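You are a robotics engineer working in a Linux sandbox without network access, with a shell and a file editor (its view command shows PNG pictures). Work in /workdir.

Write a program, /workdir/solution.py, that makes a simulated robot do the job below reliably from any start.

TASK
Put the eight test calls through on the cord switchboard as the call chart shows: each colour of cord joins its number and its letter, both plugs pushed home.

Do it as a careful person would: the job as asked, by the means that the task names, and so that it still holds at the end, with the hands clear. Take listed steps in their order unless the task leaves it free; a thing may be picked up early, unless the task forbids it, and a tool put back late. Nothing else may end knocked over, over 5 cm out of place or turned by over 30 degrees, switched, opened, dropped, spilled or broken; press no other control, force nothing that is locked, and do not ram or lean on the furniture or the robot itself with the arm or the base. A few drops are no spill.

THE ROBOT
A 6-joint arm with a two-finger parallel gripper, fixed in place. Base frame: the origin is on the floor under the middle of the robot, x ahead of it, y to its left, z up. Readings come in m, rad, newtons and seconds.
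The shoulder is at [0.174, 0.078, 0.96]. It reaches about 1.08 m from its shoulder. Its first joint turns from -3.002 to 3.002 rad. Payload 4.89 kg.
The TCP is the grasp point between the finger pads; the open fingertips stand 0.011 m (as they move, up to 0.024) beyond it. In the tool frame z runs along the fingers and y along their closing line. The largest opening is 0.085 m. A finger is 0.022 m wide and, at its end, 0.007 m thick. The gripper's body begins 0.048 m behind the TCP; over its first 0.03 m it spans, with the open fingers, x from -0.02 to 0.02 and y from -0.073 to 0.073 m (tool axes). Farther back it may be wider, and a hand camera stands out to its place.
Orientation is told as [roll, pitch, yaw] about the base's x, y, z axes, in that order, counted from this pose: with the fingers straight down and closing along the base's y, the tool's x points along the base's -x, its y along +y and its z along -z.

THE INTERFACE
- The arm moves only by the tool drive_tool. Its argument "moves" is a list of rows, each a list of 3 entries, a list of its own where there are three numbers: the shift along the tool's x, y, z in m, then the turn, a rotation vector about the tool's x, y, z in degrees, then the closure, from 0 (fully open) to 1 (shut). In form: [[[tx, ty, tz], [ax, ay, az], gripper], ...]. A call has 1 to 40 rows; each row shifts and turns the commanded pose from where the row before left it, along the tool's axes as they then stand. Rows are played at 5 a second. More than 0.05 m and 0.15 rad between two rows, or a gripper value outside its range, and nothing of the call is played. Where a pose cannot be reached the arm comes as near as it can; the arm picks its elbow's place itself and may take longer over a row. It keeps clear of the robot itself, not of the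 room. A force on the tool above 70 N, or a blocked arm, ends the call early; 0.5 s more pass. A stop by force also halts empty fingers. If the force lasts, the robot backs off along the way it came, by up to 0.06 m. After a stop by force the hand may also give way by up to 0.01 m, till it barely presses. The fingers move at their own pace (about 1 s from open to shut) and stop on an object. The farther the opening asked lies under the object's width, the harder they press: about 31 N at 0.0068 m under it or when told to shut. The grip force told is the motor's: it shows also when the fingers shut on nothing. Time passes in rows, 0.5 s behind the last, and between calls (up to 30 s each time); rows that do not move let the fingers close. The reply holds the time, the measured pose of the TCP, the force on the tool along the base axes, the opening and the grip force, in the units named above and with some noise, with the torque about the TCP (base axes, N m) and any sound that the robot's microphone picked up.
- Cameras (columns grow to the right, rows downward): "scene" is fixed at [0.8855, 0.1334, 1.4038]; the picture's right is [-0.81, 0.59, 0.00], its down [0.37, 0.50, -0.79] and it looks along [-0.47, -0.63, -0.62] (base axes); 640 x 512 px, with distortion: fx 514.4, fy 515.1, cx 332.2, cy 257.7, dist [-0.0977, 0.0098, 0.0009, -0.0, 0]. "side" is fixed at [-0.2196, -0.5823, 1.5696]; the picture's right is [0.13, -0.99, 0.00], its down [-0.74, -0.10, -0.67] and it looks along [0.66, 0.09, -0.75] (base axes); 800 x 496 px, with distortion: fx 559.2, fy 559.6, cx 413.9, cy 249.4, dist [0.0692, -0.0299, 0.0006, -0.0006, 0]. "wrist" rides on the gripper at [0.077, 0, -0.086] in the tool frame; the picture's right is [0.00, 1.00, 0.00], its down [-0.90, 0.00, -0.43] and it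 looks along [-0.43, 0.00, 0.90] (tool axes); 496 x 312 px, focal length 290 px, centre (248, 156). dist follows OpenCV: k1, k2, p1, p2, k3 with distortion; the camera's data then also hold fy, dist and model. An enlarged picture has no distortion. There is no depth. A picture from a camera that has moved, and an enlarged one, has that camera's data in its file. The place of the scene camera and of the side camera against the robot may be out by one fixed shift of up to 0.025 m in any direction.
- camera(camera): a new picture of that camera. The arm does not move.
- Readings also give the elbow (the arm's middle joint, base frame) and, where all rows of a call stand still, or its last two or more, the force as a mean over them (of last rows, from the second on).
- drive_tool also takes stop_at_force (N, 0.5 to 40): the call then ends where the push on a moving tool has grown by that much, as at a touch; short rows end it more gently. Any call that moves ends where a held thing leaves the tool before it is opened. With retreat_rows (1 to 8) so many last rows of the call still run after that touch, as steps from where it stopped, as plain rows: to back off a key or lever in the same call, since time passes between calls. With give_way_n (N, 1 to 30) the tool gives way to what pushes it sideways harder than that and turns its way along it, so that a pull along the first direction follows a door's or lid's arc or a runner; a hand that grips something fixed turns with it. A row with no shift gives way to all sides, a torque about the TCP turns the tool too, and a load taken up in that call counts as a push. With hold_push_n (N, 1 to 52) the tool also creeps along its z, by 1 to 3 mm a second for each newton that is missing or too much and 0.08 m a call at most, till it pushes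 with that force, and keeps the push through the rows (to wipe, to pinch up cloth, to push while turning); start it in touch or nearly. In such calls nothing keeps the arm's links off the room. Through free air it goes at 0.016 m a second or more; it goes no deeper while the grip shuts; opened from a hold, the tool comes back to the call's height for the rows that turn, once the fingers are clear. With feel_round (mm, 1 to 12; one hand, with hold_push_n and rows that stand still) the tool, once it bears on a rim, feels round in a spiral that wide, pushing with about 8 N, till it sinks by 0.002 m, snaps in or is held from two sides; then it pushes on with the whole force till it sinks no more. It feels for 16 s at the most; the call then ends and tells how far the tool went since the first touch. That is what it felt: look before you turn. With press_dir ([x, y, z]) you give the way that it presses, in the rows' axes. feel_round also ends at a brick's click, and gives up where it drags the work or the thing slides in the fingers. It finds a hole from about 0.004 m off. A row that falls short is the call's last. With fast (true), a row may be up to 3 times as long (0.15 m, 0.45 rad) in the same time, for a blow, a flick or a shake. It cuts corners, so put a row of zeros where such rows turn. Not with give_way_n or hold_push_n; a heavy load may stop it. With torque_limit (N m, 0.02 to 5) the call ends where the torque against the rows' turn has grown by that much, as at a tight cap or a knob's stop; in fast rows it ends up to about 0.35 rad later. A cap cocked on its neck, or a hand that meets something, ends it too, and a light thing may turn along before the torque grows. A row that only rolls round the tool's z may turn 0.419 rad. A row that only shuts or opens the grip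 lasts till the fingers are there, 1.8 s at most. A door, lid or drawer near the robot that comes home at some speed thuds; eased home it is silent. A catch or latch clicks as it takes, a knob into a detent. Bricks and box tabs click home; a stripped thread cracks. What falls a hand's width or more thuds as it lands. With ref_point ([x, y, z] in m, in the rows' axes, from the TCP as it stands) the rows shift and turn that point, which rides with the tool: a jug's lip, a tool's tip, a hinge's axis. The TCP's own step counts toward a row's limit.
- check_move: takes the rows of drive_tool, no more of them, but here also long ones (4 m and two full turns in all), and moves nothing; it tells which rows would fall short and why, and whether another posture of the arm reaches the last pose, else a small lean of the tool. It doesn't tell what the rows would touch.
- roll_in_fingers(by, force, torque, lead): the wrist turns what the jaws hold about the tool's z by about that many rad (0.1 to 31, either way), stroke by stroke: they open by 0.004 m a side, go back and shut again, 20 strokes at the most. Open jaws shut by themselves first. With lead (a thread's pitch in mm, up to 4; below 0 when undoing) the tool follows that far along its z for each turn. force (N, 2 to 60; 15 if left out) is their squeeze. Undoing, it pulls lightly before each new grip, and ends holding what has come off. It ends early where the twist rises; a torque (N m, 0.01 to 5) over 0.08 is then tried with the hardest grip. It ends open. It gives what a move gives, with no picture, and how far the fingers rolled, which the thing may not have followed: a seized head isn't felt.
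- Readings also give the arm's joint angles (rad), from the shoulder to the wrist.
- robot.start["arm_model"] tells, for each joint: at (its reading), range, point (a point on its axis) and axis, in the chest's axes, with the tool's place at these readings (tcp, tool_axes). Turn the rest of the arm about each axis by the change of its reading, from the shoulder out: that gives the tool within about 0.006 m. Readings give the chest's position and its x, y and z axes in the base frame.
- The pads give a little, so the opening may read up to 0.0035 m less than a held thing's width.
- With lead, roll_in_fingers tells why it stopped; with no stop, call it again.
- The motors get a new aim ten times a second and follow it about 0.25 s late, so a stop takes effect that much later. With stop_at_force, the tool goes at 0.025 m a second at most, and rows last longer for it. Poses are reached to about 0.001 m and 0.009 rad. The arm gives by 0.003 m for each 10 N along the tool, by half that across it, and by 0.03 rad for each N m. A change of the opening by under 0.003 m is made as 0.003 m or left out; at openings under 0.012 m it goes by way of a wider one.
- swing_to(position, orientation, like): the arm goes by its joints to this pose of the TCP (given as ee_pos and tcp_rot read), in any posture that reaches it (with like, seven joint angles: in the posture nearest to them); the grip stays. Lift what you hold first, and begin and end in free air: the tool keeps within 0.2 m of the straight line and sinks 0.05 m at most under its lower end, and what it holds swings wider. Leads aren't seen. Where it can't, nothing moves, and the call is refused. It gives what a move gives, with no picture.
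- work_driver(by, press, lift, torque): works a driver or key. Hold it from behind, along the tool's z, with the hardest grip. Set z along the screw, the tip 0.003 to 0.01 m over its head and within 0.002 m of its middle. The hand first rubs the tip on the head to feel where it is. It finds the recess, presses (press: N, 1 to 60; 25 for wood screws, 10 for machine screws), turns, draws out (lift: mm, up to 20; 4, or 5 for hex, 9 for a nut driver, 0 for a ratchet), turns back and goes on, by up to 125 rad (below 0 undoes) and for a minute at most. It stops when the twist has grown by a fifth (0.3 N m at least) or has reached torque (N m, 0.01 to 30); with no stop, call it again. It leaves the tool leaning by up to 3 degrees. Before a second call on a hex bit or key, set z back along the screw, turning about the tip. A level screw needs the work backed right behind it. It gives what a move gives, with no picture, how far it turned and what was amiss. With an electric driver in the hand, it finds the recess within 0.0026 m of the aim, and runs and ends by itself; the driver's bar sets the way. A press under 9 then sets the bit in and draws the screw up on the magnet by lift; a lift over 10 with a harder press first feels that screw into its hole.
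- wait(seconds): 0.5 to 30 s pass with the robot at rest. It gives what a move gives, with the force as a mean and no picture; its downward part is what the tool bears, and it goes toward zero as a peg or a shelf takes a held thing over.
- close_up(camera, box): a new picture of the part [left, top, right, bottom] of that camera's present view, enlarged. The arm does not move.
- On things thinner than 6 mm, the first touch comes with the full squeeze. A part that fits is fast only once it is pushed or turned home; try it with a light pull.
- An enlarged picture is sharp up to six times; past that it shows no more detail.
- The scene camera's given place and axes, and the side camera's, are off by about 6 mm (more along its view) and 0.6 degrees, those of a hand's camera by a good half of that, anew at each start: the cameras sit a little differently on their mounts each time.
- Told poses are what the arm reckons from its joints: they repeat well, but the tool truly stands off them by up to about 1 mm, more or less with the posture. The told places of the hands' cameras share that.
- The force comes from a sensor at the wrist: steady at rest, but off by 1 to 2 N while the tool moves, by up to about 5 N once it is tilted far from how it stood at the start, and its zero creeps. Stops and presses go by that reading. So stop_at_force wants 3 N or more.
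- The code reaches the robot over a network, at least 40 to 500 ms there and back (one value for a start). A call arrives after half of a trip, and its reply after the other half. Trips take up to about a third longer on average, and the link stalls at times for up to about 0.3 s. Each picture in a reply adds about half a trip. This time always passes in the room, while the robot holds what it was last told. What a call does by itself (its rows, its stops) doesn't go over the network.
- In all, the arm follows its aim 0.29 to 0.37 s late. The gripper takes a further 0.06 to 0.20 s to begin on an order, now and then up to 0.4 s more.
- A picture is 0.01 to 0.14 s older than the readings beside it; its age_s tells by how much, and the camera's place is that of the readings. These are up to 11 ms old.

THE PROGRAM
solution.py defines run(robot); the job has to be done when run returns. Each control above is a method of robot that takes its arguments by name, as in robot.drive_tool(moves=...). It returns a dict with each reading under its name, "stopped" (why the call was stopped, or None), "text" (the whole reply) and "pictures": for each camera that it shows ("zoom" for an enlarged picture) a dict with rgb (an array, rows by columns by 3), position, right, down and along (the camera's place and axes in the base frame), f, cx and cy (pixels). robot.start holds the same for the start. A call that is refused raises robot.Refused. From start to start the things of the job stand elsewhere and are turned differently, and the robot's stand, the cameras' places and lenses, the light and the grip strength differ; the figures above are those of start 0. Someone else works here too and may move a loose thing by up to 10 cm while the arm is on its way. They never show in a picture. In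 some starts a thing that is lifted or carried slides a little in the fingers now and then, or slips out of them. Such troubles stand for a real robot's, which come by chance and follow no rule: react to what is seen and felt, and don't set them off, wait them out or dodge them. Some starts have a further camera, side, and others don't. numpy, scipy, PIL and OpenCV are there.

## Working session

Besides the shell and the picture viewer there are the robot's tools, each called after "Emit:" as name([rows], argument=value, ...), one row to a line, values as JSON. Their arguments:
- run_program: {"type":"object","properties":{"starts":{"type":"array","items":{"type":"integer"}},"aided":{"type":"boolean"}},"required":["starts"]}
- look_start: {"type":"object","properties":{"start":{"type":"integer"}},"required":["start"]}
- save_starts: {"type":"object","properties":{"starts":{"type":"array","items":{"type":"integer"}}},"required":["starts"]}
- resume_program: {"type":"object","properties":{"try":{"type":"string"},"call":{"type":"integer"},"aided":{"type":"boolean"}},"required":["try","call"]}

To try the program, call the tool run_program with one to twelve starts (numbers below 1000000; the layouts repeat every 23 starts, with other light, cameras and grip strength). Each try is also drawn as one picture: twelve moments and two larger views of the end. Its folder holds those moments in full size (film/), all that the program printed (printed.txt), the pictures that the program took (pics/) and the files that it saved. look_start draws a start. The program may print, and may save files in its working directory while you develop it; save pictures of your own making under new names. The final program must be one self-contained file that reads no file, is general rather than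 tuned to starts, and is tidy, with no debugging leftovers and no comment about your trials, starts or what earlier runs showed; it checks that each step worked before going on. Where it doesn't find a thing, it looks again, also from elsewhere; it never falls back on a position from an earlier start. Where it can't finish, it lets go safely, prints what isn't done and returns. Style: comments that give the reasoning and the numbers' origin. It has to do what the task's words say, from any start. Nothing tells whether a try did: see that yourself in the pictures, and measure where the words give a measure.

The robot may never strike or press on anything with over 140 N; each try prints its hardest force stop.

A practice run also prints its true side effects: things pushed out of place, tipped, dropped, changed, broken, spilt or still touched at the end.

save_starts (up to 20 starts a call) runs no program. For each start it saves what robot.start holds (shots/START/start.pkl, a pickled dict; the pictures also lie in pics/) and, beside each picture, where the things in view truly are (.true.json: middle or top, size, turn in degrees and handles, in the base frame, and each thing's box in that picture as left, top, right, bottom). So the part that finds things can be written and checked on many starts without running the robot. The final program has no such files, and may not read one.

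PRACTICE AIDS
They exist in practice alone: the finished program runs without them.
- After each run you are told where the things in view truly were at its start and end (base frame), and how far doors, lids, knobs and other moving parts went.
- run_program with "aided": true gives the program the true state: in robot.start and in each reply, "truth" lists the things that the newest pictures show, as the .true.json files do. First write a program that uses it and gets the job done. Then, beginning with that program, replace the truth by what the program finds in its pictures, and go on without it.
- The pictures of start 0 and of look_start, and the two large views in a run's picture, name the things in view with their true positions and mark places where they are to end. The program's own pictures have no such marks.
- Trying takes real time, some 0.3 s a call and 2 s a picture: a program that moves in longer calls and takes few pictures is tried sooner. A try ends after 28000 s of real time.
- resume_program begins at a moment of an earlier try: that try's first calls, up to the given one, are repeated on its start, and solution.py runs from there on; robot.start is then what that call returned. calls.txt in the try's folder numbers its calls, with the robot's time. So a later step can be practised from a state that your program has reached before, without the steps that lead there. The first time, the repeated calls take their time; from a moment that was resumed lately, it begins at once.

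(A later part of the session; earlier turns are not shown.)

```bash
cd /workdir/dev; cat src/f_room.py src/g_lookout.py
```

```text
PAD_CORNER = np.array([-0.011, 0.0, 0.024])
WIDE, NARROW, RELEASED, HELD = 0.030, 0.023, 0.024, 0.0145


def box_points(low, high, step):
    """Points on the faces of a box."""
    lines = [np.linspace(a, b, int(np.ceil(abs(b - a) / step)) + 1) for a, b in zip(low, high)]
    points = np.stack(np.meshgrid(*lines), -1).reshape(-1, 3)
    return points[np.any(np.isclose(points, low) | np.isclose(points, high), axis=1)]


@lru_cache(maxsize=None)
def hand_points(opening):
    """The hand's skin in tool axes, for openings up to about 0.04 m."""
    inner = opening / 2
    knuckle = 0.059 + 0.55 * inner
    finger = np.vstack([box_points((-0.011, inner, -0.014), (0.011, inner + 0.007, 0.0235), 0.0076),
                        box_points((-0.0065, inner + 0.014, -0.014), (0.0065, inner + 0.014, 0.019), 0.007),
                        box_points((-0.014, inner + 0.012, -0.019), (0.014, inner + 0.033, -0.019), 0.014),
                        *[np.linspace((x, inner + 0.033, -0.019), (x, knuckle, -0.066), 6) for x in (-0.014, 0, 0.014)]])
    angles = np.radians(np.arange(0, 360, 30))
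    body = [(0.042 * np.cos(a), 0.042 * np.sin(a), z) for a in angles for z in np.arange(-0.1, -0.25, -0.025)]
    camera = [(x, y, z) for x, z in ((0.064, -0.092), (0.086, -0.083), (0.097, -0.107), (0.075, -0.116), (0.05, -0.1))
              for y in (-0.018, 0, 0.018)]
    return np.vstack([finger, finger * [1, -1, 1], body, camera,
                      box_points((-0.02, -0.045, -0.080), (0.02, 0.045, -0.048), 0.016),
                      box_points((-0.014, -knuckle, -0.080), (0.014, knuckle, -0.080), 0.016),
                      box_points((-0.053, -0.017, -0.122), (-0.032, 0.017, -0.084), 0.019)])


def box_distance(local, half):
    excess = np.abs(local) - half
    return np.linalg.norm(np.maximum(excess, 0), axis=-1) + np.minimum(excess.max(-1), 0)


def plug_distance(points, plug):
    """From each point to a plug. Nothing gets under a plug from above, so points count as no lower than it."""
    points = np.maximum(points, [-np.inf, -np.inf, plug.middle[2]])
    back = np.clip((plug.tip - points) @ plug.axis, 0, PLUG_LENGTH)
    radius = np.where((back > PIN_LENGTH - 0.003) & (back < BARREL_END + 0.003), BARREL_R, PIN_R)
    return np.linalg.norm(points - plug.at(back), axis=-1) - radius


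class Room:
    """What the hand has to keep clear of: table, board, chart and seated plugs."""

    def __init__(self, kinematics, board):
        self.kinematics, self.board = kinematics, board
        self.chart = None
        self.seated = {}
        self.outline = None

    def floor(self, point):
        """The height of what a plug at this place lies on."""
        return self.board.top if np.all(abs(self.board.local(point)[:2]) < BOARD_HALF) else self.board.table

    def distance(self, points):
        """From each point to the nearest thing that stands on the table."""
        half = np.append(BOARD_HALF, BOARD_HEIGHT)
        gap = box_distance(self.board.local(points) + BOARD_HEIGHT * UP, half)
        if self.chart:
            # The chart counts as solid behind its face, where its stand is, and 0.01 m larger all round.
            chart, local = self.chart, points - self.chart.foot
            face = np.cross(chart.right, chart.up)
            gap = np.minimum(gap, np.max([local @ face, abs(local @ chart.right) - CHART_WIDTH / 2,
                                          local[..., 2] - CHART_HEIGHT * chart.up[2]], axis=0) - 0.01)
        if self.seated:
            local = self.board.local(points)[..., None, :] - self.board.local(np.array([*map(self.board.jack, self.seated)]))
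            above = local[..., 2] - (PLUG_LENGTH - PIN_LENGTH)
            aside = np.hypot(local[..., 0], local[..., 1]) - BARREL_R
            gap = np.minimum(gap, np.maximum(above, aside).min(-1))
        return gap

    def inland(self, point):
        """How far inside the table's outline a point lies."""
        return cv2.pointPolygonTest(self.outline, (float(point[0]), float(point[1])), True)

    def clearance(self, pose, opening):
        """The least gap between the robot and the room, or -1 where the arm cannot take the pose."""
        joints = self.kinematics.joints(pose)
        if joints is None:
            return -1
        hand = pose.position + hand_points(opening) @ pose.axes.T
        arm = np.vstack([joints[1:], (joints[0] + joints[1]) / 2])
        links = np.minimum(self.distance(arm), arm[:, 2] - self.board.table).min() - 0.075
        # Only the fingers may come down to the table.
        low = np.min(hand[:, 2] + 0.01 * (hand_points(opening)[:, 2] > 0)) - self.board.table
        return min(self.distance(hand).min(), links, low)

    def way_clear(self, poses, opening, margin=0.004):
        return all(self.clearance(pose, opening) > margin
                   for first, last in zip(poses, poses[1:]) for pose in first.towards(last, 0.02, 0.1))

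    def nudged(self, pose, good):
        """The nearest good pose on the same level, towards the robot, away from its mast or in between."""
        inward = heading(self.kinematics.foot - pose.position)
        for shift in np.arange(0, 0.4, 0.01):
            for side in (0, 0.8, 1.6, 2.4) if shift else (0,):
                other = pose.shifted(shift * level(inward - side))
                if good(other):
                    return other
        return pose

    def in_reach(self, pose):
        return self.nudged(pose, lambda other: self.kinematics.joints(other) is not None)

    def aloft(self, pose, height):
        """A clear pose over this one, with the fingers straight down, at this height or above."""
        raised = Pose(np.append(pose.position[:2], max(pose.position[2], self.board.table + height)), pose.yaw, 0)
        return self.nudged(raised, lambda other: all(self.clearance(other.shifted(shift), WIDE) > 0.005 for shift in around(0, 0.012)))

    def climb(self, pose, height, opening):
        """A clear way from pose up to the given height, or None."""
        top = self.aloft(pose, height)
        for back, rise in ((0, 0.08), (0.08, 0), (0, 0.04), (0.04, 0), (0, 0)):
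            if pose.position[2] + rise <= top.position[2] or not back + rise:
                way = [pose, pose.shifted(rise * UP - back * pose.axes[:, 2]), top]
                if self.way_clear(way, opening, 0.002):
                    return way
        return None


class Hold:
    """How a plug sits in the fingers: its grip point and axis in tool axes, and the hand's lean back over its cord."""

    def __init__(self, grip, axis, lean):
        self.grip, self.axis, self.lean = grip, axis, lean
        self.tip = grip + GRIP * axis


class Grasp:
    """A way to take a plug by its barrel, with the fingers leaning back over its cord by the given angle."""

    def __init__(self, plug, lean, floor, skew=0.0, by_sleeve=False):
        self.plug, self.lean, self.skew, self.by_sleeve = plug, lean, skew, by_sleeve
        if by_sleeve:
            back = BARREL_END + 0.004 + (0.022 * np.cos(lean) if lean >= 0 else 0.006 * np.tan(-lean))
        else:
            back = BARREL_END - 0.002 - 0.006 * np.tan(lean) if lean >= 0 else 0.044
        self.openings = (0.014, 0.009) if by_sleeve else (WIDE, NARROW) if abs(skew) < 0.2 else (WIDE,)
        self.widths = (0.002, 0.009) if by_sleeve else (HELD - 0.001, HELD + 0.001)
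        centre = plug.at(back)
        # A negative lean turns the hand round, so that the camera stays on its upper side.
        tilt = lean - plug.dip
        self.yaw, self.tilt = plug.yaw + skew + np.pi * (lean < 0), -tilt if lean < 0 else tilt
        axes = hand_axes(self.yaw, self.tilt)
        over = np.cos(plug.dip) * UP + np.sin(plug.dip) * level(plug.yaw + skew)
        lowest = min(0, (axes @ (PAD_CORNER * [-2, 0, 0]))[2])
        depth = min(0.0062, (centre[2] + lowest - floor - 0.0013) / max(over[2], 0.1))
        self.position = centre - depth * over - axes @ PAD_CORNER
        # The closing pads turn a skew plug into line with them.
        axis = pin_direction(plug.yaw + skew, plug.dip)
        self.hold = Hold(axes.T @ (centre + (back - GRIP) * axis - self.position), axes.T @ axis, lean)


def table_outline(views, board):
    """The convex outline of what has the colour of the table round the board."""
    grid = plane_grid(board.centre - BOARD_HEIGHT * UP, board.axes[:, 0], board.axes[:, 1], (0.7, 0.5), 0.005)
    gap = box_distance(board.local(grid)[..., :2], BOARD_HALF)
    seen = [(view.sample(pixels, tones(view))[..., 1:], view.inside(pixels, 2))
            for view in views for pixels in [view.pixels(grid)]]
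    table = np.median(np.concatenate([hue[inside & (gap > 0.05) & (gap < 0.15) & (board.local(grid)[..., 1] < 0.07)]
                                      for hue, inside in seen]), axis=0)
    like = np.any([inside & (np.linalg.norm((hue - table) * [1, 0.6], axis=-1) < 0.1) for hue, inside in seen], axis=0)
    like = cv2.morphologyEx(np.uint8(like), cv2.MORPH_OPEN, np.ones((3, 3))) | (gap < 0.03)
    _, parts = cv2.connectedComponents(cv2.morphologyEx(np.uint8(like), cv2.MORPH_CLOSE, np.ones((5, 5))))
    return cv2.convexHull(np.float32(grid[parts == parts[tuple(np.array(parts.shape) // 2)]][:, :2]))


# ---------------------------------------------------------------- looking round

USUAL_TOP = 0.80   # a board on a table of the usual 0.74 m; only the first, rough search relies on it
CRUISE = 0.32      # over the table; the chart's upper edge is at 0.26
# Six patches round the board, in its axes; one enlarged picture shows each at 1 mm a pixel.
TILES = [(-0.32, 0.105), (-0.32, -0.125), (0, -0.13), (0.32, -0.125), (0.32, 0.105), (0, 0.14)]
TILE_HALF = np.array([0.225, 0.14])


class Lookout:
    """Takes the wrist camera round the table, and keeps what it has seen."""

    def __init__(self, robot):
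        self.arm = Arm(robot)
        self.room = None
        self.calls = {}          # colour: (number, letter)
        self.loose = []          # the plugs that lie about
        self.free = set()        # the colours whose cord has no other across it
        self.blind_surveys = 0
        self.strips = self.chart_face = None

    @property
    def board(self):
        return self.room.board

    @property
    def front(self):
        """The heading from the numbers to the letters, which is towards the robot."""
        return self.board.yaw + np.pi / 2

    def on_table(self, x, y, height=BARREL_R):
        return self.board.centre + self.board.axes @ [x, y, height - BOARD_HEIGHT]

    def rectangle(self, centre, half):
        return centre + np.array([(x * half[0], y * half[1], 0) for x in (-1, 1) for y in (-1, 1)]) @ self.board.axes.T

    def open_jacks(self, colour):
        return [jack for jack in self.calls[colour] if jack not in self.room.seated]

    def follow(self, *poses, step=0.04, **options):
        """Go through these poses on straight lines, which give way where the arm's reach ends."""
        way = [self.arm.pose]
        for pose in poses:
            way += way[-1].towards(pose, step, 0.12)
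        return self.arm.move(*map(self.room.in_reach, way[1:]), **options)

    def way_up(self, height, start=None):
        """Poses from where the hand is up to this height. From a spot that is too tight it rises straight first."""
        start = start or self.arm.pose
        return (self.room.climb(start, height, np.clip(self.arm.opening, HELD, WIDE))
                or [start, start.shifted(0.04 * UP), self.room.aloft(start, height)])

    def travel(self, goal, height=CRUISE):
        """Go up, across at the given height and down to goal."""
        here, opening = self.arm.pose, np.clip(self.arm.opening, HELD, WIDE)
        down = self.room.climb(goal, height, opening)
        if down is None:
            raise Setback("no clear way to a pose")
        way = [*self.way_up(height), *down[::-1]]
        lowest = min(here.position[2], goal.position[2]) - self.board.table
        if lowest > height - 0.08 and self.room.way_clear([here, goal], opening):
            way = [here, goal]
        if not self.follow(*way[1:]):
            raise Setback("the arm was stopped on its way")

    def view_from(self, point, distance, sight, swings=range(-90, 91, 15)):
        """Go where the wrist camera sees point as nearly along sight as the arm's reach allows."""
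        options = []
        for swing in np.radians(swings):
            for tilt in np.radians(np.arange(-48, 50, 6)):
                miss = np.arccos(np.clip(hand_axes(self.front + swing, tilt - SIGHT_LEAN)[:, 2] @ unit(sight), -1, 1))
                options.append((miss + 0.1 * abs(swing), self.front + swing, tilt))
        for _, yaw, tilt in sorted(options):
            pose = self.arm.looking_at(point, distance, yaw, tilt)
            if self.room.clearance(pose, WIDE) > 0.02 and self.room.climb(pose, CRUISE, WIDE):
                return self.travel(pose)
        raise Setback("no place to look from")

    def overview(self):
        """A picture of the whole board, with the foot of the chart between the fingers."""
        self.arm.opening = FULL_OPENING
        self.travel(self.room.in_reach(self.arm.looking_at(self.board.centre, 0.36, self.front, 0)))
        return self.arm.look()

    def sight_board(self):
        """Find the board roughly in any camera's picture, swinging the arm aside if it does not show."""
        arm, foot = self.arm, self.arm.kinematics.foot
        for swing in (0, 0.5, -0.8):
            if swing:
                here = arm.pose
                position = foot + turn(swing * UP) @ (here.position - foot)
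                arm.move(arm.pose_at([*position[:2], USUAL_TOP + CRUISE], here.yaw + swing, 0))
            found = [find_board(arm.look(camera), USUAL_TOP, foot + [0.25, -0.3, 0], 0.9) for camera in arm.robot.start["pictures"]]
            rings, board = max(found, key=lambda pair: pair[0])
            self.log("sight", [round(f[0], 1) for f in found])
            if rings > 9:
                self.room = Room(arm.kinematics, board)
                return
        raise Setback("the switchboard is nowhere in sight")

    def measure_board(self):
        """Fit the board's pose and the camera's mounting to the rings as seen from six sides."""
        arm = self.arm
        views = [self.overview()]
        rings, board = find_board(views[0], self.board.top, self.board.centre, 0.3)
        if rings < 11:
            raise Setback("the switchboard is not where it seemed to be")
        self.room.board = board
        # The chart is placed roughly first, so that the low views keep clear of it.
        self.travel(arm.looking_at(self.on_table(0, -0.33, 0.18), 0.5, self.front, np.radians(-40)))
        self.room.chart = find_chart(arm.look(), self.board)[1]
        for shift, distance, yaw, tilt in ((0.07, 0.25, 70, 35), (0.11, 0.22, 0, 12), (0, 0.2, 0, -30),
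                                           (-0.11, 0.22, 0, 12), (-0.07, 0.25, -70, 35)):
            point = self.board.centre + shift * self.board.axes[:, 0]
            for further in (1, 1.3):
                pose = arm.looking_at(point, further * distance, self.front + np.radians(yaw), np.radians(tilt))
                if self.room.clearance(pose, WIDE) > 0.03 and self.room.climb(pose, 0.15, WIDE):
                    self.travel(pose, 0.15)
                    views.append(arm.look())
                    break
        for search in (0.012, 0.003):
            rings = [see_rings(view.remount(arm.mount), self.board, search) for view in views]
            self.room.board, mount, error = fit_board(rings, self.board)
            arm.mount = mount if error < 0.0006 else arm.mount
        self.log("board", self.board.pose.round(4).tolist(), arm.mount * 1000, "err %.2f" % (error * 1000), [len(r[1]) for r in rings])
        # A good fit leaves 0.2 mm, and the jacks forgive 2.5 mm.
        if error > 0.0006 or sum(len(index) >= 6 for _, index, _ in rings) < 3:
            raise Setback("the rings do not fit one board")

    def face_chart(self, distance):
        """Place the chart by a picture from its front, and return that picture."""
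        for _ in range(2):
            chart = self.room.chart
            self.view_from(chart.at(np.array([0, 0.17])), distance, np.cross(chart.up, chart.right))
            view = self.arm.zoom(chart.at(np.array([[-0.23, -0.02], [0.23, -0.02], [-0.23, 0.28], [0.23, 0.28]])))
            score, self.room.chart = find_chart(view, self.board)
            self.log("chart %.2f" % score)
            if score > 0.4:
                return view
            self.room.chart = find_chart(self.arm.look(), self.board)[1]
        return view

    def read_calls(self):
        for distance in (0.5, 0.42, 0.58):
            self.view_from(self.board.centre, distance - 0.08, -UP, [0])
            labels = [self.arm.zoom(self.rectangle(self.board.centre + side * 0.08 * self.board.axes[:, 0], (0.09, 0.075)))
                      for side in (-1, 1)]
            calls, weakest = read_chart(self.face_chart(distance), self.room.chart, self.board, labels)
            self.log("weakest %.2f" % weakest, " ".join(k[:3] + v[0] + v[1] for k, v in calls.items()))
            if len(calls) == 8 and weakest > 0.7:
                self.calls = calls
                return
        raise Setback("the chart could not be read")

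    def check_furniture(self):
        """Board and chart stand loose. See whether they have moved since the last look, and follow them."""
        view = self.overview()
        if self.strips is None:
            self.strips = label_strips(view, self.board)
        board, match = follow_board(view, self.board, self.strips)
        shift = np.linalg.norm(board.jacks - self.board.jacks, axis=1).max()
        # The middle of the picture's lowest quarter shows the chart and little else.
        width, height = view.size
        face = cv2.GaussianBlur(view.rgb.mean(-1), (0, 0), 3)[3 * height // 4:, 3 * width // 8:5 * width // 8]
        same = 1 if self.chart_face is None else np.corrcoef(face.ravel(), self.chart_face.ravel())[0, 1]
        self.log("furniture %.2f %.1f chart %.2f" % (match, shift * 1000, same))
        self.chart_face = face
        if match > 0.6 and shift > 0.001:
            self.room.board = board
        if same < 0.6:
            self.face_chart(0.5)

    def plugs_in(self, view, centre, half):
        """The plugs on the level of centre that a picture shows, without look-alikes on the board or the chart."""
        def in_the_open(plug):
            ray = plug.middle + np.outer(np.arange(0, 0.3, 0.01), unit(view.position - plug.middle))
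            return self.room.distance(ray).min() > 0 and abs(centre[2] - self.room.floor(plug.middle)) < 0.03
        return [plug for plug in spot_plugs(view, centre, half) if plug.score > 0.3 and in_the_open(plug)]

    def note(self, plugs):
        """Keep the first of these plugs, as many of each colour as are not seated."""
        self.loose = [plug for colour in self.calls
                      for plug in [p for p in plugs if p.colour == colour][:len(self.open_jacks(colour))]]

    def survey(self):
        """Look for the loose plugs: where they were last seen, then if need be all over the table and on the board."""
        cords = [self.board.local(plug.at(np.array([0.05, 0.15, 0.25])))[:, :2] for plug in self.loose]
        likely = {int(np.argmin(np.max(abs(spot - TILES) / TILE_HALF, axis=1))) for cord in cords for spot in cord}
        tiles = [self.on_table(*tile) for tile in TILES]
        batches = [[tiles[k] for k in sorted(likely)], [tile for k, tile in enumerate(tiles) if k not in likely],
                   [self.board.centre + BARREL_R * UP, self.on_table(0.55, 0), self.on_table(-0.55, 0)]]
        # After a survey that missed a plug the next one looks aslant, past whatever hid it.
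        sight = (0, 0.45, -0.45)[self.blind_surveys % 3] * self.board.axes[:, 1] - UP
        views, wide, plugs = [], [], []
        self.arm.opening = FULL_OPENING
        for batch, doubt in zip(batches, (0.42, 0.35, 0)):
            for centre in batch:
                self.view_from(centre, 0.46, sight, [0])
                views.append(self.arm.zoom(self.rectangle(centre, TILE_HALF)))
                plugs += self.plugs_in(views[-1], centre, 0.27)
                if self.room.outline is None:
                    wide.append(self.arm.look())
            self.note(distinct(plugs))
            # Look-alikes score up to about 0.4, so a weak find does not end the search.
            if len(self.loose) + len(self.room.seated) == len(JACKS) and all(plug.score > doubt for plug in self.loose):
                break
        self.blind_surveys = self.blind_surveys + 1 if batch is batches[-1] else 0
        if wide:
            self.room.outline = table_outline(wide, self.board)
        self.free = uncovered(views, self.loose, self.board) if self.loose else set()
        self.log("survey", " ".join("%s%.2f" % (p.colour[:3], p.score) for p in self.loose), "covered", {p.colour for p in self.loose} - self.free)

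    def locate(self, colour, near, half=0.1):
        """The plugs of this colour near a place, measured from two directions."""
        near = np.append(near[:2], self.room.floor(near) + BARREL_R)
        toward = unit((near - self.arm.kinematics.foot) * [1, 1, 0])
        outward = unit((near - self.board.centre) * [1, 1, 0])
        views = []
        for sight in (0.7 * toward - 0.3 * outward - UP, -UP):
            self.view_from(near, 0.40, sight)
            views.append(self.arm.zoom(around(near, half)))
        side, top = views
        found = self.plugs_in(top, near, 1.7 * half)
        for index, plug in enumerate(found):
            if plug.colour == colour:
                raised = raise_plug(plug, top, side)
                self.log("  raise", "%.2f %.2f" % (plug.quality, raised.quality), "z %.1f dip %.1f" % ((raised.middle[2] - near[2]) * 1000, np.degrees(raised.dip)))
                if raised.quality > 0.7 * plug.quality:
                    found[index] = rested(raised, near[2] - BARREL_R)
        unseen = [plug for plug in self.loose
                  if plug.colour != colour and not top.inside(top.pixels(plug.at(np.array([0, PLUG_LENGTH]))), 5).all()]
        self.note(distinct(found + unseen))
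        return [plug for plug in self.loose if plug.colour == colour]

    def not_shown_home(self, jacks):
        """Those of these jacks whose plug is not seen to be home from any of five sides; cords hide some views."""
        doubtful = set(jacks)
        self.arm.opening = FULL_OPENING
        for sight in ((0.3, -1, -1), (-0.3, -1, -1), (0, -0.7, -1), (0.8, -0.8, -1), (-0.8, -0.8, -1)):
            for half in (JACKS[:4] + JACKS[8:12], JACKS[4:8] + JACKS[12:]):
                holes = {jack: self.board.jack(jack) for jack in half if jack in doubtful}
                if holes:
                    self.view_from(np.mean(list(holes.values()), axis=0), 0.3, self.board.axes @ sight, [0, 15, -15])
                    view = self.arm.zoom([around(hole + 0.005 * UP, 0.025) for hole in holes.values()])
                    doubtful -= {jack for jack, hole in holes.items() if shows_home(view, hole, self.room.seated[jack])}
                    if doubtful & set(half): self.log("  unseen", sight, sorted(doubtful & set(half)))  # dev
        self.log("doubtful", sorted(doubtful), "of", len(jacks))
        return sorted(doubtful)
```

```bash
cd /workdir/dev; cat src/h_plan.py
```

```text
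# ---------------------------------------------------------------- planning

LEANS = np.radians((14, 20, 28, 35, 45, 50, 55, 60))
BEST_LEAN = np.radians(48)   # halfway: as much room for the hand at the table as at the jack
# A cord whose first plug is seated leaves the other's tip about this far from that jack, at least and at most.
NEAR_REACH, FAR_REACH = 0.20, 0.25


class Planner(Lookout):
    """Chooses grasps, the hand's heading at a jack, and places to lay plugs down."""

    def __init__(self, robot):
        super().__init__(robot)
        self.failures = Counter()   # for each colour, the steps that seated nothing
        self.random = np.random.default_rng(0)

    def grasp_pose(self, grasp):
        return self.arm.pose_at(grasp.position, grasp.yaw, grasp.tilt)

    @staticmethod
    def before(pose):
        """Where the hand waits over a grasp, clear of the plug and with all of it in view."""
        return pose.shifted(0.025 * UP - 0.015 * pose.axes[:, 2])

    def upright(self, hold, tip, yaw):
        """The pose that has the held plug upright, with its tip at this place."""
        tilt = hold.lean - np.pi / 2
        return self.arm.pose_at(tip - hand_axes(yaw, tilt) @ hold.tip, yaw, tilt)

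    def usual_hold(self, lean):
        return Grasp(Plug([0, 0, BARREL_R, 0, 0]), lean, 0).hold

    def fits_at(self, hold, jack, yaw):
        """Whether the hand can come down to the jack, push the plug home, let go and back off."""
        home = self.upright(hold, self.board.jack(jack) - PIN_LENGTH * UP, yaw)
        # While the plug slides in the fingers, the hand goes on for up to 0.01 m.
        return (self.room.kinematics.joints(home.shifted(-0.01 * UP)) is not None
                and all(self.room.clearance(home.shifted(-back * home.axes[:, 2]), RELEASED) > 0.003 for back in (0, 0.03, 0.06))
                and self.room.climb(home.shifted(0.05 * UP), CRUISE, HELD) is not None)

    def seat_yaw(self, hold, jack):
        """The heading for the hand at a jack that is nearest to the board's front, or None."""
        yaws = self.front + np.radians((0, 15, -15, 30, -30, 45, -45, 60, -60, 80, -80))
        return next((yaw for yaw in yaws if self.fits_at(hold, jack, yaw)), None)

    def lean_costs(self, jack):
        """The leans with which a plug can now go into this jack, each with how awkward that is."""
        yaws = {lean: self.seat_yaw(self.usual_hold(lean), jack) for lean in LEANS}
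        return {lean: 6 * abs(lean - BEST_LEAN) + 3 * abs(yaw - self.front) for lean, yaw in yaws.items() if yaw is not None}

    def workable(self, grasp, opening):
        """Whether the hand gets to this grasp without touching the room or another plug."""
        pose = self.grasp_pose(grasp)
        if self.room.clearance(pose, opening) < 0.003:
            return False
        hand = pose.position + hand_points(opening) @ pose.axes.T
        others = [other for other in self.loose if other is not grasp.plug and np.linalg.norm(other.middle - grasp.plug.middle) < 0.15]
        return (all(plug_distance(hand, other).min() > 0.001 for other in others)
                and self.room.way_clear([self.before(pose), pose], opening, 0.002)
                and self.room.climb(self.before(pose), CRUISE, opening) is not None)

    def grasps(self, plugs, lean_costs, skews, by_sleeve=False):
        """Workable (grasp, opening), the best first. Failures shuffle the order, so that none is repeated for ever."""
        shuffle = 1.5 * self.failures[plugs[0].colour]
        options = [(cost + abs(skew) / 5 + 0.3 * rank + narrow + shuffle * self.random.random(), lean, skew, rank, narrow)
                   for lean, cost in lean_costs.items() for skew in skews for rank in range(len(plugs)) for narrow in (0, 1)]
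        for _, lean, skew, rank, narrow in sorted(options):
            floor = self.room.floor(plugs[rank].middle)
            grasp = Grasp(plugs[rank], lean, floor + 0.002 * (floor > self.board.table), np.radians(skew), by_sleeve)
            if narrow < len(grasp.openings) and self.workable(grasp, grasp.openings[narrow]):
                yield grasp, grasp.openings[narrow]

    def direct_grasp(self, plugs, jack):
        """A (grasp, opening) from which one of the plugs can go straight into the jack, or None."""
        return next((choice for choice in self.grasps(plugs, self.lean_costs(jack), (0, 8, -8, 15, -15))
                     if self.seat_yaw(choice[0].hold, jack) is not None), None)

    def any_grasp(self, plugs):
        """A (grasp, opening) that is good enough to move one of the plugs, or None."""
        leans = {np.radians(lean): abs(abs(lean) - 20) / 15 for lean in (20, -20, 35, -35, 8, -8, 50, -50)}
        return next(chain(self.grasps(plugs, leans, (0, 12, -12, 25, -25)),
                          self.grasps(plugs, leans, (0, 12, -12, 25, -25), by_sleeve=True),
                          self.grasps(plugs, leans, (35, -35))), None)

    @staticmethod
    def elbow_room(plug, others):
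        """The least gap between a lying plug and other loose plugs with the first stretch of their cords."""
        line = plug.at(np.linspace(0, 0.09, 7))
        return min([np.linalg.norm(line[:, None] - other.at(np.linspace(0, 0.24, 17)), axis=-1).min() for other in others], default=1)

    def handiness(self, plug, costs):
        """From 0 to 1: how surely a plug laid here, which may roll and turn a little, can be taken to a jack with these leans."""
        astray = [Plug(plug.pose + [*(0.02 * level(plug.yaw + way * np.pi / 2)), turned, 0])
                  for way, turned in enumerate((0, 0.15, 0, -0.15))]
        return np.mean([next((1 - 0.05 * costs[lean] for lean in sorted(costs, key=costs.get)
                              if self.room.clearance(self.grasp_pose(Grasp(other, lean, self.board.table)), WIDE) > 0.003), 0)
                        for other in astray])

    def landing(self, colour, first, second):
        """(merit, plug): where a cord's far plug is best laid down, if the jack first is served before second."""
        self.room.seated[first] = colour
        costs = self.lean_costs(second)
        options, others = [], [plug for plug in self.loose if plug.colour != colour]
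        for yaw in self.board.yaw + np.radians(np.arange(0, 360, 5)):
            places = [self.board.jack(first) - (BOARD_HEIGHT - BARREL_R) * UP + (reach - BARREL_MIDDLE) * level(yaw)
                      for reach in (NEAR_REACH, FAR_REACH)]
            near, far = (Plug([*place, yaw, 0], colour) for place in places)
            # The dangling plug swings by a few cm, and nothing could be done about one that left the table.
            merit = (np.clip(self.room.inland(far.tip) / 0.12, 0, 1) * np.clip(self.room.distance(np.array(places)).min() / 0.07, 0, 1)
                     * min(0.5 + min(self.elbow_room(plug, others) for plug in (near, far)) / 0.08, 1))
            if merit > 0.05:
                merit *= 0.3 + 0.35 * (self.handiness(near, costs) + self.handiness(far, costs))
            options.append((merit + 0.05 * min(self.room.inland(far.tip), 0.2), far))
        del self.room.seated[first]
        return max(options, key=lambda option: option[0])

    def parking(self, grasp, jack):
        """The pose in which to lay down a plug that is held this way, so that it can then be taken to the jack."""
        plug, costs = grasp.plug, self.lean_costs(jack)
        others = [other for other in self.loose if other is not plug]
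        tethers = [self.board.jack(name) for name in self.calls[plug.colour] if name in self.room.seated]
        options = []
        for x, y in product(np.arange(-0.46, 0.47, 0.02), np.arange(-0.2, 0.13, 0.02)):
            place = self.on_table(x, y)
            shift = place - plug.middle
            if np.linalg.norm(shift) > 0.025 and self.room.inland(place) > 0.07 and self.room.distance(place) > 0.035:
                # Pushed backwards, a cord would curl up round its plug.
                cost = np.linalg.norm(shift) + 0.5 * max(0, -shift @ plug.axis) + 0.02 * self.failures[plug.colour] * self.random.random()
                options += [(cost + 0.07 * abs(swing), *place, plug.yaw + swing) for swing in 0.35 * np.arange(-4, 5)]
        best, best_pose = np.inf, None
        for cost, *place in sorted(options):
            if cost > best:
                break
            moved = Plug([*place, 0])
            cords = [(moved.at(PLUG_LENGTH) - hole) * [1, 1, 0] for hole in tethers]
            if self.room.distance(moved.at(np.array([0, 0.09]))).min() < 0.025 or any(np.linalg.norm(cord) > FAR_REACH - 0.04 for cord in cords):
                continue
            # A seated cord is springy and would turn the plug back into line with itself.
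            cost += sum(0.1 * abs(wrap(heading(cord) - moved.yaw)) for cord in cords) + 5 * max(0, 0.045 - self.elbow_room(moved, others))
            pose = self.grasp_pose(Grasp(moved, grasp.lean, self.board.table, 0, grasp.by_sleeve))
            if cost < best and self.room.clearance(pose, WIDE) > 0.004:
                cost += 0.5 * (1 - self.handiness(moved, costs))
                if cost < best:
                    best, best_pose, laid = cost, pose, moved
        if best_pose is None:
            raise Setback("no free place on the table")
        return best_pose, Plug(laid.pose, plug.colour)

    def urgency(self, colour):
        """Sorts the cords: begun ones first, then those that lie on top and those on their jack's side of the board.

        Among these the jack nearest the middle comes first: its far plug has the least room and needs the freest board."""
        place = self.board.local(self.board.jack(self.calls[colour][0]))[0]
        sides = [self.board.local(plug.middle)[0] for plug in self.loose if plug.colour == colour]
        return (self.failures[colour] // TURN, len(self.open_jacks(colour)), not sides, colour not in self.free,
                place * sum(sides) < 0, abs(place))
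```

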